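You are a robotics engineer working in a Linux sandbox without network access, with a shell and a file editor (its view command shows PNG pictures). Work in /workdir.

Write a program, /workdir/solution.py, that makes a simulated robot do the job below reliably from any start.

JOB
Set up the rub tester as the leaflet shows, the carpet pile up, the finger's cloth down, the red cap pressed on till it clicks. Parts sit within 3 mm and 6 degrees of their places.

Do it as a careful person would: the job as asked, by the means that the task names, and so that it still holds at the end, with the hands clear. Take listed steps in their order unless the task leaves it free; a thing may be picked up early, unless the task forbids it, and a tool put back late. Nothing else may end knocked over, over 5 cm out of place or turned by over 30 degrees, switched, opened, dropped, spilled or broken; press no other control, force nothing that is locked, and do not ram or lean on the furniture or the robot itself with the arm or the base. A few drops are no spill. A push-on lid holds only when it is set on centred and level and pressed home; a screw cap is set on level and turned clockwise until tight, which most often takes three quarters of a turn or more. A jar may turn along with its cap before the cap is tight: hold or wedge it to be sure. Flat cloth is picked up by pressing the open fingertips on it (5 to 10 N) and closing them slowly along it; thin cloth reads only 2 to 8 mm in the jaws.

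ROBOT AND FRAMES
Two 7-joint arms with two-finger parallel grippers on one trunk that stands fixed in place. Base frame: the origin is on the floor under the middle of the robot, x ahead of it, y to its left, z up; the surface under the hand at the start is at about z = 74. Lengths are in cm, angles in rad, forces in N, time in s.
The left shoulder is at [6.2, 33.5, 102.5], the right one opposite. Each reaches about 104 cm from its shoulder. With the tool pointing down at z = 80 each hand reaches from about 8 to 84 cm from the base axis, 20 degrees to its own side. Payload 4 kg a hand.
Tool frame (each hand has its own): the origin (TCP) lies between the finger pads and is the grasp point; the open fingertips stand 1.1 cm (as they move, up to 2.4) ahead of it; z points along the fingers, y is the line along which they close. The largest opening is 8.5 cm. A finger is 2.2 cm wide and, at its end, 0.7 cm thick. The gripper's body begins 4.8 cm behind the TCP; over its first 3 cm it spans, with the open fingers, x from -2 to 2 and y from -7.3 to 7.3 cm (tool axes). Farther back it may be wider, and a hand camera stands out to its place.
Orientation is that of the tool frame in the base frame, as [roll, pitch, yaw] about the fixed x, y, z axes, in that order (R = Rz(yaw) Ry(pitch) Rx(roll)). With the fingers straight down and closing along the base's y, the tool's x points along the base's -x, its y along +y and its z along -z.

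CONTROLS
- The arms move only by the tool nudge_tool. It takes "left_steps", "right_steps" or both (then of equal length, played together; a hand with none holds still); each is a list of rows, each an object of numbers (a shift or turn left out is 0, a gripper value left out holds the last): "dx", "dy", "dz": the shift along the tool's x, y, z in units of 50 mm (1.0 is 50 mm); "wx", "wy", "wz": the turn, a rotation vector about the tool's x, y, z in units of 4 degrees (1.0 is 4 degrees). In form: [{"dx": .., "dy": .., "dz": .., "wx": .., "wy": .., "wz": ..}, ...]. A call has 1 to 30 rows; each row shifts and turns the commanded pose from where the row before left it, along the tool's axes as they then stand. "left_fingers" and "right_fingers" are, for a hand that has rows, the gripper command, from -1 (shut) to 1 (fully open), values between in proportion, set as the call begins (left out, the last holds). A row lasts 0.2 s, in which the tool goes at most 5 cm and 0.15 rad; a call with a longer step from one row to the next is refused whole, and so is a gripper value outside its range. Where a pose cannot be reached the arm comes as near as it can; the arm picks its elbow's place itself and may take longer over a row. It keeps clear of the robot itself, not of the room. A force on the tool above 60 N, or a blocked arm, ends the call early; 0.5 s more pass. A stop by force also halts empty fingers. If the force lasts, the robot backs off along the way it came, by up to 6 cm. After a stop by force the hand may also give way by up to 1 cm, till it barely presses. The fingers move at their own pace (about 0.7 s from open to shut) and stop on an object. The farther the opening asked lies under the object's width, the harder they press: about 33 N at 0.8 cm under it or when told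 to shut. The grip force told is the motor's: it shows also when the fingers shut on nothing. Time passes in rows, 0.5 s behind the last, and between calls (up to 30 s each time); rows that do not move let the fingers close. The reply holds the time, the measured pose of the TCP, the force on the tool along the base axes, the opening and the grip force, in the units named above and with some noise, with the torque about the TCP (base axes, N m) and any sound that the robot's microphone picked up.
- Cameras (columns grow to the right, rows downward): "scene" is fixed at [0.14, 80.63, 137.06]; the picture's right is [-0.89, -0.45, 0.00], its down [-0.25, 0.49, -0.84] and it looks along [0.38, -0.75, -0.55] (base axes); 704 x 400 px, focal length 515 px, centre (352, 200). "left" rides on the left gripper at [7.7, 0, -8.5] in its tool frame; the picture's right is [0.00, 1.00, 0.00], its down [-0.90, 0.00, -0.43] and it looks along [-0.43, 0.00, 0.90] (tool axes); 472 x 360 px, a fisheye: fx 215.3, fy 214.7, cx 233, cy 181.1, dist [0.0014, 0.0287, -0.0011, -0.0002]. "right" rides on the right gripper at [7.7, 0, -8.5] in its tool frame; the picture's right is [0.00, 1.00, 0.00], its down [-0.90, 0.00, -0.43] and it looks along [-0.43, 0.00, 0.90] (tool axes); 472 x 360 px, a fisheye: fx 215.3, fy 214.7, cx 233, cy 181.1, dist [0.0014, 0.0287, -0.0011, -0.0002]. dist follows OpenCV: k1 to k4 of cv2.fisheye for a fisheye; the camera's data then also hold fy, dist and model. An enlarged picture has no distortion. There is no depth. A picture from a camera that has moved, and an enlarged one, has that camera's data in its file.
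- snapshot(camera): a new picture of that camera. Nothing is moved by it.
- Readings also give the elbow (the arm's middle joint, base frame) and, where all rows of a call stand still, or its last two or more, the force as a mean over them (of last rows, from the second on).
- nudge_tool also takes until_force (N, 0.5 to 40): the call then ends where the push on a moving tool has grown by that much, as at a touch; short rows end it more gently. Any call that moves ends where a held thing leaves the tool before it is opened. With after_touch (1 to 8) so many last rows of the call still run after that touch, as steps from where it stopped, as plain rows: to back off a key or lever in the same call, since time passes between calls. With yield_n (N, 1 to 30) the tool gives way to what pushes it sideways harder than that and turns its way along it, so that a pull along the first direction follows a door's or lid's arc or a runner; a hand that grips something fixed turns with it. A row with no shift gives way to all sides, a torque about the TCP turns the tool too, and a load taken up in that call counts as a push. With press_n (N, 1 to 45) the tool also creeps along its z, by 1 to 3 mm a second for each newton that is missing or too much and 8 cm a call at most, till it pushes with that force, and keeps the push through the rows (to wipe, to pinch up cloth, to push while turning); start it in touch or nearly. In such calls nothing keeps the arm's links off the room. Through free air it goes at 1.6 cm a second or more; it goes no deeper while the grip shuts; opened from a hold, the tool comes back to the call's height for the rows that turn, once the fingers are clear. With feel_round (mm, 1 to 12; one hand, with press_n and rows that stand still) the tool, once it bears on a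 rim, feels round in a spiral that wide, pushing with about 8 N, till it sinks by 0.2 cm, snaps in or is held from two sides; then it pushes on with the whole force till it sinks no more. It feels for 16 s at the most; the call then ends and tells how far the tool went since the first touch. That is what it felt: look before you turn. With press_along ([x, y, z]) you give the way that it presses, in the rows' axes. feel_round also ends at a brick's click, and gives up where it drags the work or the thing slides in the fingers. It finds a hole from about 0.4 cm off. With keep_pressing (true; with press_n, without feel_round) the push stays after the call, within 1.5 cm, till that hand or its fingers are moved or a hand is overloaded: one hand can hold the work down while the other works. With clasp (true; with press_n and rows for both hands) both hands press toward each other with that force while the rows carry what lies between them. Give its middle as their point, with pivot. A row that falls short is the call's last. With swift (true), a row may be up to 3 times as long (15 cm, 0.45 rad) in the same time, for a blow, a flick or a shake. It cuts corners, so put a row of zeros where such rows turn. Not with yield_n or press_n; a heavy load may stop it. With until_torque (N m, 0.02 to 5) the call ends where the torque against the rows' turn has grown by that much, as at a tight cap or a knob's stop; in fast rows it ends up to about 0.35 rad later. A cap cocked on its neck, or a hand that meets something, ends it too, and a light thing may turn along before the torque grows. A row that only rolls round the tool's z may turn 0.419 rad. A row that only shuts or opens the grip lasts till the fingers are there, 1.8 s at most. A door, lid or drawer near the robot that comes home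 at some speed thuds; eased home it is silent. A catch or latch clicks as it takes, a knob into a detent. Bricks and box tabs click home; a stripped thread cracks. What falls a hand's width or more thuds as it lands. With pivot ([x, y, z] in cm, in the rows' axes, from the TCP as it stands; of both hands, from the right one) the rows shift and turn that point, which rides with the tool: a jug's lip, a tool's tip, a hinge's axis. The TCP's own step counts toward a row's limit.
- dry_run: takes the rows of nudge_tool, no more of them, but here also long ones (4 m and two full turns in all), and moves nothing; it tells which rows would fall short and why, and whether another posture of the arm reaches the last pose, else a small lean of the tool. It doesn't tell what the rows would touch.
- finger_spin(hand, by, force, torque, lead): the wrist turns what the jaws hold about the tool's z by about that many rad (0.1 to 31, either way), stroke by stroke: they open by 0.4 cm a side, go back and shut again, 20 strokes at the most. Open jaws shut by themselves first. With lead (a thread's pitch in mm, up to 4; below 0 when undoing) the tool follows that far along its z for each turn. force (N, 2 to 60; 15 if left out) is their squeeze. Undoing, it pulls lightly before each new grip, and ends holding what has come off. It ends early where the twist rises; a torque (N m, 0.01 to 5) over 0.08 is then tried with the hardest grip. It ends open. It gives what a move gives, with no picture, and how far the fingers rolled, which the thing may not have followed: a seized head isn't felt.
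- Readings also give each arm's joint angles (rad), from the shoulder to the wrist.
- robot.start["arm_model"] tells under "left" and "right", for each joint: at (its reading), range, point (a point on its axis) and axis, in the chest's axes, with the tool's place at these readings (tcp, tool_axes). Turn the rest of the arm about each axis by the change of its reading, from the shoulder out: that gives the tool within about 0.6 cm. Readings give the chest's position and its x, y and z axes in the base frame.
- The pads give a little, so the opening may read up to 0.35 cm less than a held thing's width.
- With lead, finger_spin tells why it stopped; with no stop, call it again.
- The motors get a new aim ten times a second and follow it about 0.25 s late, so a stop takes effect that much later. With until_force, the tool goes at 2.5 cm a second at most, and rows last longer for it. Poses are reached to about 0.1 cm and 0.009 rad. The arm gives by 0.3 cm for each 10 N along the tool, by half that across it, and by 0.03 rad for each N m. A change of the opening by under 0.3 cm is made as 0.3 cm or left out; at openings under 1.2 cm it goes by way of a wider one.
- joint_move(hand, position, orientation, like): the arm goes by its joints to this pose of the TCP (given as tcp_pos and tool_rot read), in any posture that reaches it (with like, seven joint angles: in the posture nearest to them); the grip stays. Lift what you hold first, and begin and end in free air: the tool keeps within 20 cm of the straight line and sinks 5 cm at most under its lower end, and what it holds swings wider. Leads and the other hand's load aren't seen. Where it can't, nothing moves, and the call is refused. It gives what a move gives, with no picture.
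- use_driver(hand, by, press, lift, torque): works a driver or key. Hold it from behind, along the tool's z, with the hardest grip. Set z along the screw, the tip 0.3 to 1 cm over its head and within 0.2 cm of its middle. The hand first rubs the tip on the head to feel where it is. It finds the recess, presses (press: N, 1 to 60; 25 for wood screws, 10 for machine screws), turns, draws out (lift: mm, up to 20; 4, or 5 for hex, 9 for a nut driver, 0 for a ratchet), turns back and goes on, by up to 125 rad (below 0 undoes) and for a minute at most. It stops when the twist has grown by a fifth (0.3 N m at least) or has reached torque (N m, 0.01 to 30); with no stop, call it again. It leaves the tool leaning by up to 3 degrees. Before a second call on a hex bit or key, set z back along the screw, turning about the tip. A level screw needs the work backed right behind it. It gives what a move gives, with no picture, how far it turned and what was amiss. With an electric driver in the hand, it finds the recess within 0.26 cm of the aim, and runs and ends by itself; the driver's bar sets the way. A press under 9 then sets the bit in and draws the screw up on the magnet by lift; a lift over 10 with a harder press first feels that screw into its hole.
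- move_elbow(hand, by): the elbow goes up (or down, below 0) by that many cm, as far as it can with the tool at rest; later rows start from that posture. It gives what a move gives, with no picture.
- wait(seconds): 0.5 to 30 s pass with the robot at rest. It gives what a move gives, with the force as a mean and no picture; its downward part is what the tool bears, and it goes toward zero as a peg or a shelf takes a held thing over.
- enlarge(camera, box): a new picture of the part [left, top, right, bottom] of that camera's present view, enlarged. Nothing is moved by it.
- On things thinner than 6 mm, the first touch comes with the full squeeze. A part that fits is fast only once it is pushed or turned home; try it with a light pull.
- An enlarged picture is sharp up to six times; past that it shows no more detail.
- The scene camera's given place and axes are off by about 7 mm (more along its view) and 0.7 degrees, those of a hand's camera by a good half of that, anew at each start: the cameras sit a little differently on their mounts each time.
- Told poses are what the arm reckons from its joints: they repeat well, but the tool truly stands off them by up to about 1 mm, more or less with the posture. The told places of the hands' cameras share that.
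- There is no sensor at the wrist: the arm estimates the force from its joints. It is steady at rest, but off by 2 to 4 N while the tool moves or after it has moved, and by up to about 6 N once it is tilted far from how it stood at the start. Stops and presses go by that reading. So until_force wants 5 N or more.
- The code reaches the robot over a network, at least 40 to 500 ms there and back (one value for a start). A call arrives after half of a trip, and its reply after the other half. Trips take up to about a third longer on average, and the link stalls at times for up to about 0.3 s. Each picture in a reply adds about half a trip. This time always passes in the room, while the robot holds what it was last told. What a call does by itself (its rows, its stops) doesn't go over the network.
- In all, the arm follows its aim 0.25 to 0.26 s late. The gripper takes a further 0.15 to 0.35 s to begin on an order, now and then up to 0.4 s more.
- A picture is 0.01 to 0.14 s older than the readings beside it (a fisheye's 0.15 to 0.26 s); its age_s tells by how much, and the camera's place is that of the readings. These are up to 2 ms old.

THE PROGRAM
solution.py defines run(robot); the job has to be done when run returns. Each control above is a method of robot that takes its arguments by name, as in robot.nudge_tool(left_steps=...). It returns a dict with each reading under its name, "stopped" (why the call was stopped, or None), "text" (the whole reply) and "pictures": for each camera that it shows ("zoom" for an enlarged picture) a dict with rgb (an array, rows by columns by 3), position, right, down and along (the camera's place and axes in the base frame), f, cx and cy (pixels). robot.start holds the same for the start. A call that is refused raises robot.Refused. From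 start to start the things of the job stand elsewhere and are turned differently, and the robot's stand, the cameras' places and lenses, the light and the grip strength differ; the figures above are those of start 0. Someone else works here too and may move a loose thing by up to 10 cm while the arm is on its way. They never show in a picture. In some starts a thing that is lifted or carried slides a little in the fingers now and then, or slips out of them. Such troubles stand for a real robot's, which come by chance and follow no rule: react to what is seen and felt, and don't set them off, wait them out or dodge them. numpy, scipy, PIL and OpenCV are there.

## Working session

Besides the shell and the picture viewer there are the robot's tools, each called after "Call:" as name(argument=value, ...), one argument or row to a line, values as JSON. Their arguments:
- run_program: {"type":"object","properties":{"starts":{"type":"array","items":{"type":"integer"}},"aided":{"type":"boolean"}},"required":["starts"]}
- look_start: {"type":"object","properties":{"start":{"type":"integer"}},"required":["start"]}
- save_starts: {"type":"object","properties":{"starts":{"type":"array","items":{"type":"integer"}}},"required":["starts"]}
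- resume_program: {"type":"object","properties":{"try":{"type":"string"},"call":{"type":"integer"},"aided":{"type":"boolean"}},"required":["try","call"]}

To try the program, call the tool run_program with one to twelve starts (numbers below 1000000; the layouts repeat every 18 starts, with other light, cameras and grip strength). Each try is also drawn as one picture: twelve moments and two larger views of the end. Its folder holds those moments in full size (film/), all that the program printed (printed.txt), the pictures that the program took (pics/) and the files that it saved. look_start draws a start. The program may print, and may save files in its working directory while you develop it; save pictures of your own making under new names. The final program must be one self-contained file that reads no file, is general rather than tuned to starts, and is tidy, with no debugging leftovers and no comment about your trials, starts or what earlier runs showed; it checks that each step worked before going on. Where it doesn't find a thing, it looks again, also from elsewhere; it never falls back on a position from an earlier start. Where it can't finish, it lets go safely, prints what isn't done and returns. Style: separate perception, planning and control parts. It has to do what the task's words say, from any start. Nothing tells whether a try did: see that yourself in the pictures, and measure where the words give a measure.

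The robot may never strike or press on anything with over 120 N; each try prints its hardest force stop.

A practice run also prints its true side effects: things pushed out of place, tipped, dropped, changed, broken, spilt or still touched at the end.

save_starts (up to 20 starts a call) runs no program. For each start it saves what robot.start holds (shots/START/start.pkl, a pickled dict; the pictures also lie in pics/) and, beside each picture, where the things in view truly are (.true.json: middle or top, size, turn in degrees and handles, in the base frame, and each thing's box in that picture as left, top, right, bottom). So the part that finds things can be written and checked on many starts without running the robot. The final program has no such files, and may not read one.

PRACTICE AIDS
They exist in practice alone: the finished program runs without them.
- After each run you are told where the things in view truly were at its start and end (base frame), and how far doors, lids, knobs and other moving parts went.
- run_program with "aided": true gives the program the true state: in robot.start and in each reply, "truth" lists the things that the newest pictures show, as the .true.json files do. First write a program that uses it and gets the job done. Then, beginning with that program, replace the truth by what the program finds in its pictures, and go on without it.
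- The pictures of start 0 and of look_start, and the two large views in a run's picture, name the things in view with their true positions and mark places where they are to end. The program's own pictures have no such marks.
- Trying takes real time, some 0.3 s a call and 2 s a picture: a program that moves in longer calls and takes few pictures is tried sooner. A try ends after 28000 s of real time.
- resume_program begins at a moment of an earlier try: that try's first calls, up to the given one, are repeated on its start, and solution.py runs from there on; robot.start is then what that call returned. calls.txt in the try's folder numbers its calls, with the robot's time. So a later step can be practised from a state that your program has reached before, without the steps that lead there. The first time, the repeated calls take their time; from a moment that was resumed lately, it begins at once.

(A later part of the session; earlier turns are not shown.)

```bash
cd /workdir && cat src/c_perception.py
```

```text
# ======================================================================================
# Perception
# ======================================================================================

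# Tests on log(red / green), log(blue / green) and log(green), each less the bench's own.
COLOURS = dict(
    teal=lambda red, blue, light: (red < -0.2) & (blue > 0) & (blue < 0.4),
    purple=lambda red, blue, light: (red > -0.05) & (blue > 0.3) & (light < -0.4),
    tan=lambda red, blue, light: (abs(red - 0.07) < 0.06) & (abs(blue + 0.15) < 0.09),
    grey=lambda red, blue, light: (abs(red) < 0.16) & (blue > 0.08) & (light > -0.7),
    black=lambda red, blue, light: (abs(red) < 0.2) & (abs(blue) < 0.3) & (light < -0.75),
    yellow=lambda red, blue, light: blue < -0.5,
    red=lambda red, blue, light: red > 0.45,
    blue=lambda red, blue, light: (red < -0.15) & (blue > 0.42))
FAR = 200.0


class Lens:
    """Maps points in a camera's frame to pixels."""

    def __init__(self, data):
        self.focal = np.array([data["f"], data.get("fy", data["f"])])
        self.centre = np.array([data["cx"], data["cy"]])
        self.fisheye = data["dist"] if data.get("model") == "fisheye" else None
        self.size = np.array(data["rgb"].shape[1::-1])

    def pixels(self, points):
        flat, depth = points[..., :2], points[..., 2:]
        if self.fisheye is None:
            return self.centre + self.focal * flat / np.maximum(depth, 1e-3)
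        reach = np.linalg.norm(flat, axis=-1, keepdims=True) + 1e-9
        angle = np.arctan2(reach, depth)
        bent = angle * np.polyval(np.r_[self.fisheye[::-1], 1], angle ** 2)
        return self.centre + self.focal * flat * bent / reach

    def rays(self, pixels):
        flat = (pixels - self.centre) / self.focal
        if self.fisheye is None:
            return unit(np.c_[flat, np.ones(len(flat))])
        angle = bent = np.linalg.norm(flat, axis=1, keepdims=True)
        for _ in range(3):
            angle = bent / np.polyval(np.r_[self.fisheye[::-1], 1], angle ** 2)
        return np.c_[unit(flat) * np.sin(angle), np.cos(angle)]

    def holds(self, pixels):
        inside = ((pixels > 4) & (pixels < self.size - 4)).all(axis=-1)
        if self.fisheye is not None:
            inside &= np.linalg.norm(pixels - self.centre, axis=-1) < 0.47 * self.size[0]
        return inside


class Camera:
    """A hand's camera: its wide lens, its mount on the tool, and how it sees the bench."""

    def __init__(self, data, tool):
        axes = np.stack([data["right"], data["down"], data["along"]], axis=1)
        self.mount = inverse(tool) @ pose(data["position"], Rotation.from_matrix(axes).as_rotvec())
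        self.lens = Lens(data)
        self.bench_tint = None

    def boxes(self, tool, points, longest=250):
        """The boxes of the wide view that have to be enlarged to show these points."""
        pixels = self.lens.pixels(apply(inverse(tool @ self.mount), points))
        pixels = pixels[self.lens.holds(pixels)]
        if not len(pixels):
            return []
        low, high = pixels.min(axis=0), pixels.max(axis=0) + 1
        sides = (high - low) / np.ceil((high - low) / longest)
        half = max(55, sides.max() / 2 + 8)
        middles = np.clip(grid(*map(span, low, high, sides)), half, self.lens.size - half)
        return [[int(edge) for edge in np.r_[m - half, m + half]] for m in middles.reshape(-1, 2)]


def sample(image, pixels):
    """The image's values at pixels."""
    flat = (pixels - 0.5).astype(np.float32).reshape(-1, 2)
    rows = np.pad(flat, ((0, 256 - len(flat) % 256), (0, 0))).reshape(-1, 256, 2)
    values = cv2.remap(image, rows, None, cv2.INTER_LINEAR, borderMode=cv2.BORDER_REPLICATE)
    values = values.reshape((-1,) + image.shape[2:])[:len(flat)]
    return values.reshape(pixels.shape[:-1] + image.shape[2:])


def blurred(image, sigma):
    return cv2.GaussianBlur(image.astype(np.float32), (0, 0), sigma)


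class Picture:
    """An enlarged picture from a hand's camera, with the tool's pose when it was taken."""

    def __init__(self, data, camera, tool, opening):
        self.camera, self.tool, self.lens = camera, tool, Lens(data)
        self.gripper = Body(gripper_shape(round(max(opening, 0), 1)), tool)
        self.rgb = data["rgb"]
        self.depths = {}

    @property
    def frame(self):
        return self.tool @ self.camera.mount

    @property
    def eye(self):
        return self.frame[:3, 3]

    def pixels(self, points):
        return self.lens.pixels(apply(inverse(self.frame), points))

    def shows(self, points, others=()):
        """Which points lie in the picture, behind neither the gripper nor other bodies."""
        seen = self.lens.holds(self.pixels(points))
        for body in (self.gripper, *others):
            seen[seen] = body.meets(self.eye, points[seen], margin=0.08) > 1
        return seen

    def scale_at(self, point):
        """Pixels to the cm at a point."""
        return self.lens.focal[0] / np.linalg.norm(point - self.eye)

    def depth_of(self, body):
        """For every fourth pixel, how far from the eye it meets a body."""
        if body not in self.depths:
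            pixels = grid(*(span(0, side, 4) for side in self.lens.size)).transpose(1, 0, 2)
            outline = self.pixels(body.skin)
            near = ((pixels > outline.min(0) - 8) & (pixels < outline.max(0) + 8)).all(axis=-1)
            ends = apply(self.frame, FAR * self.lens.rays(pixels[near]))
            self.depths[body] = np.full(near.shape, FAR, np.float32)
            self.depths[body][near] = FAR * np.minimum(1, body.meets(self.eye, ends, 0.08))
        return self.depths[body]

    @cached_property
    def tints(self):
        red, green, blue = np.log(blurred(self.rgb, 1.3) + 6).transpose(2, 0, 1)
        return np.dstack([red - green, blue - green, green])

    @cached_property
    def colours(self):
        """The tints less the bench's, whose brightness is taken from this picture."""
        colours = self.tints - self.camera.bench_tint
        bench = (np.abs(colours) < [0.04, 0.06, 0.6]).all(axis=-1)
        if bench.mean() > 0.1:
            colours[..., 2] -= np.median(colours[..., 2][bench])
        return colours

    def mask(self, colour):
        return COLOURS[colour](*self.colours.transpose(2, 0, 1))

    def coloured(self, colour, points):
        """Which points show in a colour."""
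        return COLOURS[colour](*sample(self.colours, self.pixels(points)).T)

    @cached_property
    def levels(self):
        """The picture with its grain, and the tufts of the carpet's pile, smoothed out."""
        levels = blurred(self.rgb, 0.8) + 15
        pile = (blurred(self.mask("purple"), 1.5) > 0.5)[..., None]
        even = blurred(levels * pile, 8) / (blurred(pile, 8)[..., None] + 1e-6)
        share = np.clip(2 * blurred(pile, 1.5) - 1, 0, 1)[..., None]
        return levels + share * (even - levels)

    @cached_property
    def edge_field(self):
        """Edges as vectors at twice the angle of their normal, of a length up to 1."""
        levels = blurred(self.levels, 0.8)
        mean = levels.mean(axis=2, keepdims=True)
        dx, dy = (cv2.Sobel(levels, -1, *order) / (8 * mean) for order in ((1, 0), (0, 1)))
        doubled = np.dstack([(dx * dx - dy * dy).sum(axis=2), (2 * dx * dy).sum(axis=2)])
        return doubled / (np.linalg.norm(doubled, axis=2, keepdims=True) + 0.04 ** 2)


def learn_bench_tint(pictures, points):
    tints = [sample(p.tints, p.pixels(points[p.shows(points)])) for p in pictures]
    pictures[0].camera.bench_tint = np.median(np.concatenate(tints), axis=0)


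# ---- fitting a shape's edges to pictures ----------------------------------------------

@dataclass
class Matches:
    """Edge samples of a shape, and the picture's edges that were found beside them."""
    picture: Picture
    points: np.ndarray
    normals: np.ndarray
    found: np.ndarray
    strength: np.ndarray

    def misses(self, mount, frame):
        """How many pixels each sample lies off its edge, with the shape at this pose."""
        points = apply(inverse(self.picture.tool @ mount) @ frame, self.points)
        return ((self.picture.lens.pixels(points) - self.found) * self.normals).sum(axis=1)


def match_edges(picture, mount, body, others, reach):
    """Looks across each visible edge of the body for the best step in colour."""
    eye = (picture.tool @ mount)[:3, 3]
    points, _, fronts = body.shape.outline(apply(inverse(body.frame), eye))
    keep = fronts == 1
    world = apply(body.frame, points[keep])
    keep[keep] = picture.shows(world, others) & (body.meets(eye, world, margin=-0.06) > 1)
    points, tangents = points[keep], body.shape.edges[keep, 1]
    seen_as = inverse(picture.tool @ mount) @ body.frame
    pixels = picture.lens.pixels(apply(seen_as, points))
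    along = unit(picture.lens.pixels(apply(seen_as, points + 0.02 * tangents)) - pixels)
    normals = along[:, ::-1] * [-1, 1]
    offsets = np.arange(-reach - 1, reach + 1.25, 0.5)
    spots = (pixels[:, None, None] + offsets[:, None, None] * normals[:, None, None]
             + np.linspace(-3, 3, 5)[:, None] * along[:, None, None])
    profile = sample(picture.levels, spots).mean(axis=2)
    step = np.linalg.norm(profile[:, 2:] - profile[:, :-2], axis=-1)
    before, middle, after, offsets = step[:, :-2], step[:, 1:-1], step[:, 2:], offsets[2:-2]
    peaks = np.where((middle >= before) & (middle > after), middle, 0)
    best = np.argmax(np.sqrt(peaks) * np.exp(-(offsets / reach) ** 2), axis=1)
    each = np.arange(len(best))
    before, middle, after, peak = (a[each, best] for a in (before, middle, after, peaks))
    fine = np.clip(0.25 * (after - before) / (2 * middle - before - after + 1e-9), -0.5, 0.5)
    found = pixels + (offsets[best] + fine)[:, None] * normals
    contrast = peak / profile[each, best + 2].mean(axis=1)
    return Matches(picture, points, normals, found, np.clip((contrast - 0.015) / 0.04, 0, 1))


def fit(shape, pictures, frames, spread, others=(), reach=8):
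    """Fits parameters so that the shape's edges fall on those in the pictures.

    frames(parameters) gives the camera's mount and the shape's pose. The parameters start
    at 0 and are expected within their spread. Returns the two frames, and the share of the
    visible edges that the pictures bear out.
    """
    spread = np.asarray(spread, float)
    values, identity = np.zeros(len(spread)), np.eye(len(spread))

    def misses(trial):
        both = frames(trial * spread)
        return np.concatenate([m.misses(*both) for m in matches])

    for window in np.maximum(4, np.round(reach * 0.7 ** np.arange(5))):
        mount, frame = frames(values * spread)
        matches = [match_edges(p, mount, Body(shape, frame), others, window) for p in pictures]
        if sum(len(m.points) for m in matches) < 15:
            return mount, frame, 0.0
        strength, miss = np.concatenate([m.strength for m in matches]), misses(values)
        slopes = np.stack([(misses(values + 1e-3 * e) - miss) / 1e-3 if s else 0 * miss
                           for e, s in zip(identity, spread)], axis=1)
        change = np.zeros(len(values))
        for scale in window * np.array([1.0, 0.7, 0.5, 0.4, 0.35]):
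            weights = 0.3 * strength / (1 + ((miss + slopes @ change) / scale) ** 2) ** 2
            change = -np.linalg.solve((slopes.T * weights) @ slopes + identity,
                                      (slopes.T * weights) @ miss + values)
        values = values + change
    slack = np.concatenate([np.full(len(m.points), max(2, 0.07 * m.picture.scale_at(frame[:3, 3])))
                            for m in matches])
    return *frames(values * spread), float(np.mean(strength * (np.abs(misses(values)) < slack)))


def moved(shape, frame, change):
    """The frame, shifted and turned about the shape's centre by six numbers in its own axes."""
    return frame @ pose(shape.centre + change[..., :3], change[..., 3:]) @ pose(-shape.centre)


def refine(body, pictures, spread, others=(), reach=6):
    """The body at the nearby pose that fits the pictures best, and the support for it."""
    pictures = [p for p in pictures if p.lens.holds(p.pixels(body.skin)).any()]
    if not pictures:
        return body, 0.0
    mount = pictures[0].camera.mount
    _, frame, support = fit(body.shape, pictures,
                            lambda change: (mount, moved(body.shape, body.frame, change)),
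                            spread, others, reach)
    return Body(body.shape, frame), support


# ---- searching for a shape ------------------------------------------------------------

UPRIGHT, FREE = np.array([1, 1, 0, 0, 0, 1]), np.ones(6)


class View:
    """What a picture tells about one shape, less what known bodies explain."""

    def __init__(self, picture, shape, others):
        self.picture, self.shape = picture, shape
        size = tuple(picture.lens.size)
        known = [picture.gripper, *others]
        depth = np.min([picture.depth_of(body) for body in known], axis=0)
        self.depth = cv2.resize(depth, size, interpolation=cv2.INTER_NEAREST)
        masks = picture.mask(shape.colour), picture.mask("grey")
        if shape is CARPET.shape:
            masks[OWN][picture.mask("tan")] = True
        fresh = np.ones(size[::-1], np.uint8)
        for body in others:
            if body.shape.colour == shape.colour:
                masks[OWN][cv2.resize(picture.depth_of(body), size) < FAR - 1] = False
            points, _, fronts = body.shape.outline(apply(inverse(body.frame), picture.eye))
            keep = (fronts == 1) & self.sees(apply(body.frame, points), slack=0.6)[1]
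            ends = [apply(body.frame, points + 0.15 * side * body.shape.edges[:, 1]) for side in BOTH]
            strokes = picture.pixels(np.stack(ends, axis=1)[keep].reshape(-1, 3)).reshape(-1, 2, 2)
            cv2.polylines(fresh, strokes.astype(np.int32), False, 0, 3)
        self.edges = picture.edge_field * fresh[..., None]
        self.gaps = np.dstack([cv2.distanceTransform((~mask).astype(np.uint8), cv2.DIST_L2, 3)
                               for mask in masks])
        self.layers = {}

    def sees(self, points, slack=0.3):
        """The pixels of points, and whether nothing known hides them."""
        pixels = self.picture.pixels(points)
        far = np.linalg.norm(points - self.picture.eye, axis=-1)
        return pixels, self.picture.lens.holds(pixels) & (far < sample(self.depth, pixels) + slack)

    def score(self, frames, slack):
        """For each pose: how well edges and colour bear it out, and how much of it shows."""
        every = 1 + int(len(self.shape.radii) * min(slack, 0.6) / 60)
        turns, places = frames[:, :3, :3].transpose(0, 2, 1), frames[:, None, :3, 3]
        eyes = ((self.picture.eye - places) @ frames[:, :3, :3])[:, 0]
        points, outward, fronts = self.shape.outline(eyes, every)
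        shows = (fronts == 1) | ((fronts == 2) & (self.shape.radii[::every] < 0.1))
        which, edge = np.nonzero(shows)
        points, outward = (points @ turns + places)[shows], (outward @ turns)[shows]
        pixels, seen = self.sees(points)
        which, edge, points, outward, pixels = (a[seen] for a in (which, edge, points, outward, pixels))
        out = (self.picture.pixels(points + 0.05 * outward) - pixels) / 0.05
        scale = np.linalg.norm(out, axis=1)
        u, v = unit(out).T
        blur = max(1.0, round(0.6 * slack * np.median(scale))) if len(scale) else 1.0
        if blur not in self.layers:
            self.layers[blur] = blurred(self.edges, blur) * max(1.0, blur / 1.5)
        there = sample(self.layers[blur], pixels)
        edged = np.clip(there[:, 0] * (u * u - v * v) + there[:, 1] * 2 * u * v, -0.3, 1)
        paints, radii = self.shape.paints[::every][edge], self.shape.radii[::every][edge, None]
        mirrors = ((paints == STEEL) | (self.shape.colour == "grey")) & (radii[:, 0] > 0.1)
        inner, outer = (np.choose(paints, [*sample(self.gaps, pixels + by * out).T, 0])
                        for by in (-0.1 - 0.3 * radii * mirrors[:, None], 0.15 + slack))
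        tinted = np.exp(-inner / (slack * scale)) - 0.7 * (outer < 0.5) - 0.3
        tinted = np.where(mirrors, np.maximum(tinted, 0), tinted)
        outlined = fronts[which, edge] == 1
        gains = np.where(outlined, edged - 0.3 + tinted, 0.6 * edged - 0.1)
        sums = [np.bincount(which, weights, len(frames)) for weights in (gains, outlined)]
        return every * self.shape.step * np.array(sums)


class Search:
    """Looks for a shape in some pictures, among other bodies that are known."""

    def __init__(self, shape, pictures, others, bench_z):
        self.shape, self.pictures, self.others, self.bench_z = shape, pictures, others, bench_z
        self.views = [View(picture, shape, others) for picture in pictures]
        levers = np.linalg.norm(shape.size * (1 - np.eye(3)), axis=1) / 2.5
        self.steps = np.r_[1, 1, 1, 1 / levers] * [1, 1, 1, 1, 1, not shape.round]

    def score(self, frames, slack):
        sunk = self.bench_z - (frames[:, 2, :3] @ self.shape.skin[::5].T).min(1) - frames[:, 2, 3]
        corners = (frames[:, :3] @ np.c_[self.shape.corners, np.ones(8)].T).transpose(0, 2, 1)
        total = sum(view.score(frames, slack)[0] for view in self.views
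                    if view.picture.lens.holds(view.picture.pixels(corners[::7])).any())
        return total - 20 * np.maximum(0, sunk - slack)

    def best(self, frames, slack, count):
        """The best of these poses, each unlike those before it."""
        scores = self.score(frames, slack)
        marks = frames[:, :3] @ np.c_[self.shape.landmarks, np.ones(8)].T
        chosen = []
        while len(chosen) < count and scores.max() > -np.inf:
            chosen.append(np.argmax(scores))
            scores[np.abs(marks - marks[chosen[-1]]).max(axis=(1, 2)) < 1.5 * slack] = -np.inf
        return frames[chosen]

    def climb(self, frames, freedom, slack, count, flips=()):
        """Improves poses by random steps that get ever finer, keeping ever fewer of them."""
        while slack > 0.12:
            turned = [moved(self.shape, frames, np.r_[0, 0, 0, np.pi * axis]) for axis in flips]
            frames = self.best(np.concatenate([frames, *turned]), slack, count)
            tries = int(np.clip(15 * freedom.sum() ** 2 / len(frames), 12, 5 * freedom.sum()))
            for _ in range(3):
                changes = RANDOM.normal(size=(len(frames), tries, 6)) * self.steps * freedom
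                changes *= slack * np.linspace(0, 1, tries)[:, None]
                trials = moved(self.shape, frames[:, None], changes)
                scores = self.score(trials.reshape(-1, 4, 4), slack).reshape(len(frames), -1)
                frames = trials[np.arange(len(frames)), scores.argmax(axis=1)]
            slack, count = 0.7 * slack, max(3, count // 2)
        return frames

    def sighting(self, frame, freedom):
        """The pose fitted to the edges near this one."""
        spread = 0.15 * self.steps * np.maximum(freedom, [0.3, 0.3, 0.3, 0, 0, 0])
        body, support = refine(Body(self.shape, frame), self.pictures, spread, self.others)
        if self.shape is CARPET.shape and self.shows_backing(body):
            body = Body(self.shape, moved(self.shape, body.frame, np.r_[0, 0, 0, np.pi * X]))
        return Sighting(body, support, *self.judge(body, 0.12))

    def judge(self, body, slack):
        """The score of one pose, and the length of its outline that the pictures show."""
        return sum(view.score(body.frame[None], slack)[:, 0] for view in self.views)

    def shows_backing(self, carpet):
        """Whether the carpet's colours say that it lies the other way up."""
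        face = apply(carpet.frame, grid(within(6, 0.5), within(2, 0.5), [0.4]).reshape(-1, 3))
        votes = 0
        for view in self.views:
            points = face[view.sees(face)[1]]
            votes += (unit(view.picture.eye - carpet.middle) @ carpet.frame[:3, 2]
                      * (view.picture.coloured("tan", points).sum()
                         - view.picture.coloured("purple", points).sum()))
        return votes > 0

    def patches(self, room):
        """Clumps of the points in a room that have the shape's colour from all sides."""
        votes = np.zeros(len(room))
        for view in self.views:
            pixels, seen = view.sees(room)
            ways = room - view.picture.eye
            seen &= room[:, 0] + ways[:, 0] * (self.bench_z - room[:, 2]) / ways[:, 2] > room[0, 0]
            votes += seen * np.where(sample(view.gaps, pixels)[:, OWN] < 2, 1, -1.5)
        points = room[votes > 0][np.argsort(-votes[votes > 0])]
        radius, patches = 0.6 * np.linalg.norm(self.shape.size), []
        while len(points) and len(patches) < 40:
            near = np.linalg.norm(points - points[0], axis=1) < radius
            near |= np.linalg.norm(points - points[near].mean(axis=0), axis=1) < radius
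            patches.append(points[near])
            points = points[~near]
        return patches

    def guesses(self, patch, freedom, count):
        """Random poses, each with the shape's length along two points of a patch."""
        a, b, c = (patch[RANDOM.integers(len(patch), size=count)] for _ in range(3))
        places = (a + b + c + patch.mean(axis=0)) / 4
        ways = unit(b - a + RANDOM.normal(0, 0.2, a.shape))
        angles = np.c_[RANDOM.uniform(-np.pi, np.pi, count), -np.arcsin(ways[:, 2]),
                       np.arctan2(ways[:, 1], ways[:, 0])]
        angles[::2, :2] = np.round(angles[::2, :2] / (np.pi / 2)) * np.pi / 2
        lying = np.pi / 2 * Y * self.shape.round
        if freedom is UPRIGHT:
            angles[:, :2], lying, places[:, 2] = 0, 0 * Y, self.bench_z + self.shape.centre[2]
        frames = pose(places, Rotation.from_euler("xyz", angles).as_rotvec())
        return frames @ pose(turn=lying) @ pose(-self.shape.centre)

    def find(self, room, freedom):
        """The best sighting anywhere in a room, or None."""
        flips = [Z] if freedom is UPRIGHT else [X, Y, Z]
        groups = [self.guesses(patch, freedom, 300) for patch in self.patches(room)]
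        if not groups:
            return None
        groups.sort(key=lambda frames: -self.score(frames, 0.6).max())
        frames = [self.climb(frames, freedom, 0.8, 12, flips) for frames in groups[:6]]
        frames = self.best(np.concatenate(frames), 0.15, 3)
        if freedom is FREE:
            bulk = self.shape.centre + RANDOM.uniform(-0.5, 0.5, (99, 3)) * self.shape.size
            others = self.guesses(apply(frames[0], bulk), freedom, 2000)
            frames = [*frames, *self.climb(others, freedom, 0.6, 70, flips)]
        return max((self.sighting(frame, freedom) for frame in frames), key=lambda s: s.score)

    def follow(self, body, freedom, slack):
        """The best sighting near where a body is expected, which holds unless it is beaten."""
        changes = RANDOM.normal(size=(200, 6)) * self.steps * freedom * slack
        frames = self.climb(moved(self.shape, body.frame, changes), freedom, slack / 2, 8)
        expected, seen = self.sighting(body.frame, freedom), self.sighting(frames[0], freedom)
        return seen if seen.score > expected.score + 0.1 * abs(expected.score) else expected


@dataclass
class Sighting:
    body: Body
    support: float  # the share of its visible edges that the pictures bear out
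    score: float    # the length of edge that speaks for it, less that against it
    shown: float    # the length of its outline that was in view


# ---- how a camera sits on its hand ----------------------------------------------------

def fit_mount(tester, pictures):
    """Corrects the camera's mount, and the tester's pose, from views of the tester."""
    camera = pictures[0].camera
    mount = camera.mount

    def frames(values):
        return mount @ pose(values[:3], values[3:6]), moved(TESTER, tester.frame, values[6:])

    spread = [0.3] * 3 + [0.006] * 3 + [1, 1, 0, 0, 0, 0.03]
    camera.mount, frame, support = fit(TESTER, pictures, frames, spread)
    return Body(TESTER, frame), support


def shift_mount(camera, tool, tester, by):
    """Shifts the camera, as held at this pose of the tool, along with the tester it saw."""
    camera.mount = inverse(tool) @ shifted(tool @ camera.mount, by)
    return tester.shifted(by)
```

```bash
cd /workdir && cat src/d_planning.py src/e_control.py
```

```text
# ======================================================================================
# Planning
# ======================================================================================

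DOWN = pose(turn=np.pi * Y)
FULL_OPENING = 8.5


def hovering(place, yaw):
    """The tool pointing down at a place; at a yaw of 0 its camera is toward the robot."""
    return pose(place, yaw * Z) @ DOWN


def at_height(frame, z):
    return shifted(frame, (z - frame[2, 3]) * Z)


class Reach:
    """What an arm can reach, and the ways by which it gets there."""

    def __init__(self, shoulder):
        self.shoulder = shoulder

    def bearing(self, tool):
        return np.arctan2(*(tool[:2, 3] - self.shoulder[:2])[::-1])

    def winding(self, tool):
        """The tool's yaw against the arm's bearing, which the last joint has to make up."""
        twist = Rotation.from_matrix((tool @ DOWN)[:3, :3]).as_quat()
        return (2 * np.arctan2(twist[2], twist[3]) - self.bearing(tool) - 0.2) % (2 * np.pi)

    def allows(self, tool):
        wrist = np.linalg.norm(apply(tool, -31 * Z) - self.shoulder)
        return 25 < wrist < 72 and 0.55 < self.winding(tool) < 5.7

    def line(self, start, goal, step):
        """Poses along a straight line, turning the way that the wrist's range allows."""
        spin = (self.winding(goal) + self.bearing(goal)
                - self.winding(start) - self.bearing(start))
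        lean = turn_of(inverse(start) @ pose(turn=-spin * Z) @ goal)
        way = goal[:3, 3] - start[:3, 3]
        count = int(1 + max(np.linalg.norm(way) / step, (abs(spin) + np.linalg.norm(lean)) / 0.13))
        poses = []
        for share in np.arange(1, count + 1) / count:
            poses.append(pose(turn=share * spin * Z) @ start @ pose(turn=share * lean))
            poses[-1][:3, 3] = start[:3, 3] + share * way
        return poses


@dataclass
class Transfer:
    """A way to take a part, and where to set it."""
    part: Part
    start: np.ndarray   # the part's pose
    target: np.ndarray  # the pose it is to have
    grasp: np.ndarray   # the tool's pose in the part's frame
    opening: float      # with which the jaws come down
    cost: float


class Scene:
    """Where the tester stands, and where each part was last seen."""

    def __init__(self, tester):
        self.bodies = {"tester": tester}
        self.fitted = ["tester"]

    @property
    def origin(self):
        return self.bodies["tester"].frame

    @property
    def bench_z(self):
        return self.origin[2, 3]

    def others(self, name):
        return [body for other, body in self.bodies.items() if other != name]

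    def obstacles(self, name):
        return self.others(name) + [Body(LEAFLET, self.origin)]

    def move_tester(self, frame):
        """Puts the tester at a better known pose, with all that is fitted to it."""
        change = frame @ inverse(self.origin)
        for name in self.fitted:
            self.bodies[name] = Body(self.bodies[name].shape, change @ self.bodies[name].frame)

    def place_of(self, part):
        """The part's pose in the leaflet."""
        return self.origin @ pose((part.seat[0], 0, part.seat[1]))

    def seat_of(self, part):
        """The part's pose on its carrier as that now lies, given the play in the pins."""
        seat, carrier = self.place_of(part), self.bodies[part.carrier].frame
        if part is ARM:
            pin = apply(carrier, CRANK_PIN * X)
            way = apply(self.origin, POST_X * X) - pin
            turned = pose((*pin[:2], seat[2, 3]), np.arctan2(way[1], way[0]) * Z)
            return turned @ pose(-SMALL_HOLE * X)
        spots = dict(cap=SMALL_HOLE * X, finger=BIG_HOLE * X, weight=7.0 * Z)
        if part.name in spots:
            seat[:2, 3] = apply(carrier, spots[part.name])[:2]
        return seat

    def is_in_place(self, part):
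        """Whether the part was last seen where the leaflet has it."""
        body, seat = self.bodies[part.name], self.seat_of(part)
        return any(Body(part.shape, frame).offset(Body(part.shape, seat)) < 0.3
                   for frame in likenesses(part, body.frame))

    def passage(self, name, points, path, margin=1.5):
        """The path at the heights of a string drawn taut over all that these points pass."""
        cell, corner = 0.5, np.array([0, -60])
        tops = np.full((240, 300), self.bench_z + 0.5, np.float32)

        def cells(spots):
            return tuple(np.clip((spots[:, :2] - corner) / cell, 0, [239, 299]).astype(int).T)

        for skin in (body.skin() for body in self.obstacles(name)):
            np.maximum.at(tops, cells(skin), skin[:, 2])
        tops = cv2.dilate(tops, cv2.getStructuringElement(cv2.MORPH_ELLIPSE, (11, 11)))
        needs = [tool[2, 3] + margin + (tops[cells(swept)] - swept[:, 2]).max()
                 for tool in path for swept in [apply(tool, points)]]
        index = np.arange(len(path))
        chords = [np.interp(index, (i, k), (needs[i], needs[k]), left=0, right=0)
                  for i, k in itertools.combinations(index, 2)]
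        return list(map(at_height, path, np.max(chords, axis=0)))


def likenesses(part, frame):
    """The poses in which a part looks as it does in this one."""
    return [frame @ pose(turn=2 * np.pi * k / part.likes * Z) for k in range(part.likes)]


def grasp_on(part, axes, offset, poses):
    """The tool's pose on the part, with the fingertips just clear of what it stands on."""
    tip = fingertip(part.width)
    grasp = pose((offset, 0, part.hold)) @ axes @ pose((0.5 - tip) * Z)
    for up in (frame[2, :3] for frame in poses):
        tips = apply(grasp, [(-1.1, 0, tip), (1.1, 0, tip)]) @ up
        grasp = shifted(grasp, max(0, (part.shape.skin() @ up).min() + 0.17 - tips.min()) * up)
    return grasp


def transfers(reach, part, frame, targets):
    """The transfers that an arm can reach, whatever may be in their way."""
    length = np.ptp(part.shape.corners()[:, 0])
    offsets = [0] if part.shape.round else within(length / 6, 1.0)
    for side, pitch in itertools.product((0, np.pi), np.radians(np.arange(-120, 121, 15))):
        axes = pose(turn=side * Z) @ DOWN @ pose(turn=pitch * Y)
        for start, target in itertools.product(likenesses(part, frame), targets):
            leans = [tilt_between(end @ axes, DOWN) for end in (start, target)]
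            if max(leans) > 1.1 or abs((start @ axes)[2, 1]) > 0.3:
                continue
            windings = [reach.winding(end @ axes) for end in (start, target)]
            cost = 3 * np.square(leans).sum() + sum(leans) + 0.05 * abs(np.subtract(*windings))
            for offset in offsets:
                grasp = grasp_on(part, axes, offset, (start, target))
                if all(reach.allows(shifted(end @ grasp, up * Z))
                       for end in (start, target) for up in (0, 7)):
                    yield Transfer(part, start, target, grasp, min(part.width + 2.2, FULL_OPENING),
                                   cost + 0.4 * abs(offset) - 0.03 * windings[1])


def clearance(tool, opening, bodies, bench_z):
    """The least gap between the gripper and these bodies as it comes down to a pose."""
    gaps = [np.inf]
    for shape in (gripper_shape(round(opening, 1)), CAMERA):
        if Body(shape, tool).skin()[:, 2].min() < bench_z + 0.1:
            return 0.0
        near = [body for body in bodies if body.distance(tool[None, :3, 3])[0] < 16]
        gaps += [Body(shape, shifted(tool, up * Z)).gap(body) for up in (0, 3) for body in near]
    return min(gaps)


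def plan_transfer(scene, reach, part, targets):
    """The best transfer of a part to one of the targets, or None."""
    best, obstacles = None, scene.obstacles(part.name)
    options = transfers(reach, part, scene.bodies[part.name].frame, targets)
    for option in sorted(options, key=lambda transfer: transfer.cost)[:150]:
        if best and option.cost >= best.cost:
            break
        take, put = option.start @ option.grasp, option.target @ option.grasp
        for opening, cost in ((option.opening, option.cost), (part.width + 0.9, option.cost + 0.5)):
            gap = clearance(take, opening, obstacles, scene.bench_z)
            cost += 3 * max(0, 0.9 - gap)
            if (gap > 0.15 and (not best or cost < best.cost)
                    and clearance(take, opening, [Body(part.shape, option.start)], -np.inf) > 0.1
                    and clearance(put, part.width + 0.8, obstacles, scene.bench_z) > 0.05):
                best = replace(option, opening=opening, cost=cost)
    return best

# ======================================================================================
# Control
# ======================================================================================

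class Setback(Exception):
    """A step didn't go as planned."""


class Hand:
    """One arm with its gripper and camera."""

    def __init__(self, robot, side):
        self.robot, self.side = robot, side
        shoulder = robot.start["arm_model"][side]["point"][1]
        self.reach = Reach(np.add(robot.start["chest position"], shoulder))
        self._read(robot.start)
        self.camera = Camera(robot.start["pictures"][side], self.tool)

    def _read(self, reply):
        turn = Rotation.from_euler("xyz", reply[f"{self.side}_tool_rot"]).as_rotvec()
        self.tool = pose(reply[f"{self.side}_tcp_pos"], turn)
        self.opening = reply[f"{self.side}_opening"]
        self.force = np.array(reply[f"{self.side}_wrist_force"])
        self.resting = False
        return reply

    def play(self, poses, opening=None, **options):
        """Goes through poses until they end or it is stopped, and returns the last reply."""
        rows = []
        for last, here in zip([self.tool] + poses, poses):
            change = inverse(last) @ here
            values = np.r_[change[:3, 3] / 5, np.degrees(turn_of(change)) / 4]
            rows.append(dict(zip(("dx", "dy", "dz", "wx", "wy", "wz"), map(float, values))))
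        if opening is not None:
            options[f"{self.side}_fingers"] = float(np.clip(2 * opening / FULL_OPENING - 1, -1, 1))
        for first in range(0, len(rows), 30):
            options[f"{self.side}_steps"] = rows[first:first + 30]
            reply = self._read(self.robot.nudge_tool(**options))
            if reply["stopped"]:
                break
        return reply

    def move(self, *goals, step=3.0, **options):
        """Goes straight from pose to pose through free air."""
        reply = self.play([here for start, goal in zip((self.tool,) + goals, goals)
                           for here in self.reach.line(start, goal, step)], **options)
        if reply["stopped"]:
            raise Setback(reply["stopped"])

    def unwind(self, goal):
        """Goes to a pose by its joints, into the posture with the elbow up and the wrist free."""
        roll = {"left": -1.5, "right": 1.5}[self.side]
        angles = Rotation.from_matrix(goal[:3, :3]).as_euler("xyz")
        self._read(self.robot.joint_move(
            hand=self.side, position=goal[:3, 3].tolist(), orientation=angles.tolist(),
            like=[0.0, 0.2, 0.0, 1.7, 0.0, 1.3, roll]))

    def feel(self, goal, force, step=0.3):
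        """Goes slowly toward a pose, and tells whether a touch stopped it."""
        reply = self.play(self.reach.line(self.tool, goal, step), until_force=force)
        self.rest()
        return bool(reply["stopped"])

    def travel(self, goal, **options):
        """Rises to the goal's height, then goes across to it."""
        if self.tool[2, 3] < goal[2, 3] - 0.3:
            self.move(at_height(self.tool, goal[2, 3]), step=2.0)
        self.move(goal, **options)

    def settle(self, goal):
        """Takes out what friction in the joints leaves of a move's error."""
        for _ in range(4):
            self.rest()
            error = inverse(self.tool) @ goal
            if np.linalg.norm(error[:2, 3]) < 0.035 and np.linalg.norm(turn_of(error)) < 0.004:
                break
            self.move(goal, step=0.5)

    def jaws(self, opening):
        self.play([self.tool] * 4, opening=opening)
        self.rest()

    def rest(self):
        """Waits until the tool and the fingers stand still."""
        for _ in range(4):
            if self.resting:
                break
            before = np.r_[self.tool[:3, 3], self.opening / 3]
            self._read(self.robot.wait(seconds=0.5))
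            self.resting = np.linalg.norm(np.r_[self.tool[:3, 3], self.opening / 3] - before) < 0.04

    def enlarge(self, boxes):
        self.rest()
        return [Picture(self.robot.enlarge(camera=self.side, box=box)["pictures"]["zoom"],
                        self.camera, self.tool, self.opening) for box in boxes]

    def look(self, *bodies, margin=1.0):
        """Enlarged pictures of these bodies and what is right around them."""
        self.rest()
        points = np.concatenate([body.skin()[::3] + margin * way
                                 for body in bodies for way in around(4)])
        return self.enlarge(self.camera.boxes(self.tool, points))


class Job:
    """Finds the parts and fits them to the tester, one after the other."""

    BENCH_Z = 74.0
    SURE = 0.65

    def __init__(self, robot):
        self.left, self.right = Hand(robot, "left"), Hand(robot, "right")
        self.scene = None

    def run(self):
        self.right.unwind(hovering((35, -38, 110), -np.pi / 2))
        self.left.unwind(hovering((44, 34, 106), -np.pi / 2))
        pictures = self.survey(-np.pi / 2)
        self.find_tester(pictures)
        pictures += self.calibrate(pictures)
        self.find_parts(PARTS, pictures)
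        for part in PARTS:
            for _ in range(3):
                try:
                    if part.name not in self.scene.bodies:
                        raise Setback("not seen")
                    self.install(part)
                    break
                except Setback as setback:
                    note("SETBACK", part.name, setback, self.left.tool[:3, 3])
                    self.left.jaws(FULL_OPENING)
                    self.scene.bodies.pop(part.name, None)
                    self.find_parts([part], self.survey(-np.pi / 2))
            else:
                raise Setback(part.name)
        self.left.travel(at_height(self.left.tool, self.scene.bench_z + 25))

    # ---- looking ----

    def survey(self, yaw):
        pictures = []
        for y in (34, 10, -14):
            self.left.travel(hovering((44, y, self.BENCH_Z + 25), yaw), opening=FULL_OPENING)
            pictures += self.left.enlarge([[60, 10, 260, 210], [206, 10, 406, 210]])
        return pictures

    def find_tester(self, pictures):
        learn_bench_tint(pictures, bench_grid((36, 48), (-10, 40), self.BENCH_Z, 1).reshape(-1, 3))
        rest = pose(-TESTER.corners().mean(axis=0) * [1, 1, 0])
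        grid = bench_grid((40, 80), (-15, 45), self.BENCH_Z + BED_Z, 0.5)
        tester, _ = find("tester", TESTER, [rest], pictures, grid, self.BENCH_Z)
        self.scene = Scene(fit_mount(tester, pictures, lift=0)[0])

    def calibrate(self, pictures):
        """Finds how the camera sits on the hand, from the tester's look and its height."""
        hand, scene = self.left, self.scene
        yaw = yaw_of(scene.origin)
        hand.travel(hovering(apply(scene.origin, (13, 0, 15)), yaw))
        views = hand.look(scene.bodies["tester"])
        tester, _ = fit_mount(scene.bodies["tester"], pictures + views, lift=0)

        over_bed = hovering(apply(tester.frame, (BED_X, 0, BED_Z + fingertip(2.0))), yaw)
        hand.move(at_height(over_bed, hand.tool[2, 3]), opening=2.0)
        hand.move(shifted(over_bed, 2 * Z))
        if not hand.feel(shifted(over_bed, -2 * Z), force=6, step=0.2):
            raise Setback("the tester's bed isn't where it was seen")
        error = (hand.tool[2, 3] - over_bed[2, 3]) * Z
        tester = shift_mount(hand.camera, hand.tool, tester, error)

        hand.travel(hovering(apply(tester.frame, (12, 0, 15)), yaw + np.pi), opening=FULL_OPENING)
        opposite = hand.look(tester)
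        seen, _ = track(tester, opposite, pose(tester.middle()), (2, 2, 0, 0, 0, 0),
                        (0.2, 0.2, 0.1, 0, 0, 0.01))
        tester = shift_mount(hand.camera, views[0].tool, tester,
                             (seen.middle() - tester.middle()) * [0.5, 0.5, 0])
        tester, support = fit_mount(tester, pictures + views + opposite, lift=0)
        scene.move_tester(tester.frame)
        note("calibrated", error[2], support, tester.frame[:3, 3], np.degrees(yaw_of(tester.frame)), hand.camera.mount[:3, 3])
        return views + opposite

    def find_parts(self, parts, pictures):
        scene = self.scene
        x, y = scene.origin[:2, 3]
        for part in sorted(parts, key=lambda part: part in (BLOCK, FRAME, FINGER)):
            top = min(part.shape.corners()[:, 2].max(), 2 * part.hold + 0.3, 5.2)
            grid = bench_grid((x - 33, x + 7), (y - 50, y + 25), scene.bench_z + top, 0.25)
            body, support = find(part.name, part.shape, [np.eye(4)], pictures, grid,
                                 scene.bench_z, scene.others(part.name))
            note("found", part.name, support, body and body.frame[:3, 3])
            if support > self.SURE:
                scene.bodies[part.name] = body

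    def check(self, hand, part):
        """Looks whether a part lies where it was last seen; tells how far off it is."""
        body = self.scene.bodies[part.name]
        pictures = hand.look(body)
        turn = 0 if part.shape.round else 0.1
        seen, support = track(body, pictures, pose(body.middle()), (0.8, 0.8, 0, 0, 0, turn),
                              (0.2, 0.2, 0.05, 0, 0, turn / 2), self.scene.others(part.name))
        note("check", part.name, support, seen.frame[:3, 3], seen.offset(body))
        if support < self.SURE:
            raise Setback(f"the {part.name} isn't where it was seen")
        self.scene.bodies[part.name] = seen
        return seen.offset(body)

    def check_held(self, hand, part, held):
        """Measures the tester, the carrier and the held part in the same pictures."""
        scene = self.scene
        body = Body(part.shape, hand.tool @ held)
        pictures = hand.look(body, scene.bodies["tester"])
        seen, support = track(body, pictures, hand.tool @ pose(2 * Z), (1.0, 0, 1.0, 0, 0.2, 0),
                              (0.2, 0.1, 0.05, 0.005, 0.02, 0.02), scene.others(part.name))
        scene.bodies[part.name] = seen
        change = inverse(hand.tool) @ seen.frame @ inverse(held)
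        note("held", part.name, support, (inverse(hand.tool) @ seen.frame)[:3, 3] - held[:3, 3], turn_of(change), hand.opening)
        self.check_tester(pictures, part.carrier)
        if support < 0.5:
            raise Setback(f"the {part.name} isn't in the hand as it was taken")
        return inverse(hand.tool) @ seen.frame

    def check_tester(self, pictures, name):
        scene = self.scene
        tester, support = refine(scene.bodies["tester"], pictures, (0.1, 0.1, 0.03, 0, 0, 0.003),
                                 scene.others("tester"), reach=5)
        note("  tester", support, tester.middle() - scene.bodies["tester"].middle())
        scene.move_tester(tester.frame)
        if name != "tester":
            before = scene.bodies[name]
            scene.bodies[name], support = refine(before, pictures, (0.1, 0.1, 0.03, 0, 0, 0.03), scene.others(name))
            local = inverse(scene.origin) @ scene.bodies[name].frame
            note("  carrier", name, support, local[:3, 3], turn_of(local))

    # ---- handling ----

    def clear_height(self, tool):
        """The tool's pose raised so that its fingertips pass over whatever stands there."""
        tops = [body.skin()[:, 2].max() for body in self.scene.bodies.values()]
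        return at_height(tool, max(tops) + 4.0)

    def install(self, part):
        hand, scene = self.left, self.scene
        transfer = self.take(hand, part)
        held = self.carry(hand, part, transfer)
        self.insert(hand, part, held)
        hand.jaws(part.width + 0.8)
        hand.move(shifted(hand.tool, 3 * Z), step=1.0)
        hand.travel(self.clear_height(hand.tool), opening=FULL_OPENING)
        scene.fitted.append(part.name)
        scene.bodies[part.name] = Body(part.shape, scene.seat_of(part))
        pictures = hand.look(scene.bodies[part.name], scene.bodies["tester"])
        self.check_tester(pictures, part.name)
        note("in place", part.name, scene.is_in_place(part))

    def take(self, hand, part):
        scene = self.scene
        for _ in range(3):
            transfer = plan_transfer(scene, hand.reach, part, [scene.seat_of(part)])
            if transfer is None:
                raise Setback(f"no grasp on the {part.name}")
            note("plan", part.name, transfer.grasp[:3, 3], transfer.opening, transfer.cost)
            hand.travel(self.clear_height(transfer.start @ transfer.grasp), opening=transfer.opening)
            if self.check(hand, part) < 0.5:
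                break
        likeness = inverse(scene.bodies[part.name].frame) @ min(
            likenesses(part, scene.bodies[part.name].frame),
            key=lambda frame: np.abs(frame - transfer.start)[:3, :3].sum())
        top = scene.bodies[part.name].skin()[:, 2].max()
        tool = scene.bodies[part.name].frame @ likeness @ transfer.grasp
        hand.move(at_height(tool, top + 3.5))
        self.check(hand, part)
        frame = scene.bodies[part.name].frame @ likeness
        frame = shifted(frame, (scene.bench_z - Body(part.shape, frame).skin()[:, 2].min()) * Z)
        tool = frame @ transfer.grasp
        if hand.feel(tool, force=8, step=0.5):
            raise Setback("the fingers met something")
        hand.settle(tool)
        hand.jaws(part.width - 1.0)
        note("grip", hand.opening, hand.tool[:3, 3] - tool[:3, 3], hand.force)
        if abs(hand.opening - part.width + 0.15) > 0.4:
            raise Setback(f"the jaws missed the {part.name}")
        held = inverse(hand.tool) @ frame
        held[1, 3] = 0
        return replace(transfer, grasp=inverse(held))

    def carry(self, hand, part, transfer):
        scene, held = self.scene, inverse(transfer.grasp)
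        goal = transfer.target @ transfer.grasp
        points = np.concatenate([apply(held, part.shape.skin()),
                                 gripper_shape(part.width).skin(), CAMERA.skin()])
        path = [hand.tool] + hand.reach.line(hand.tool, at_height(goal, hand.tool[2, 3]), 2.0)
        lifted, *onward = scene.passage(part.name, points, path)
        hand.move(lifted, step=1.5)
        hand.move(*onward, step=2.5)
        return held

    def insert(self, hand, part, held):
        scene = self.scene
        for above in (1.2, 0.5):
            hand.move(shifted(scene.seat_of(part) @ inverse(held), (part.entry + above) * Z), step=1.0)
            held = self.check_held(hand, part, held)
        goal = scene.seat_of(part) @ inverse(held)
        hand.settle(shifted(goal, (part.entry + 0.3) * Z))
        note("aligned", hand.tool[:3, 3] - goal[:3, 3], hand.force)
        touched = hand.feel(shifted(goal, -0.6 * Z), force=25 if part is CAP else 10, step=0.25)
        note("down", touched, hand.tool[:3, 3] - goal[:3, 3], hand.force)
        self.check_held(hand, part, held)


def run(robot):
    try:
        Job(robot).run()
    except Setback as setback:
        print("Not done:", setback)
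```

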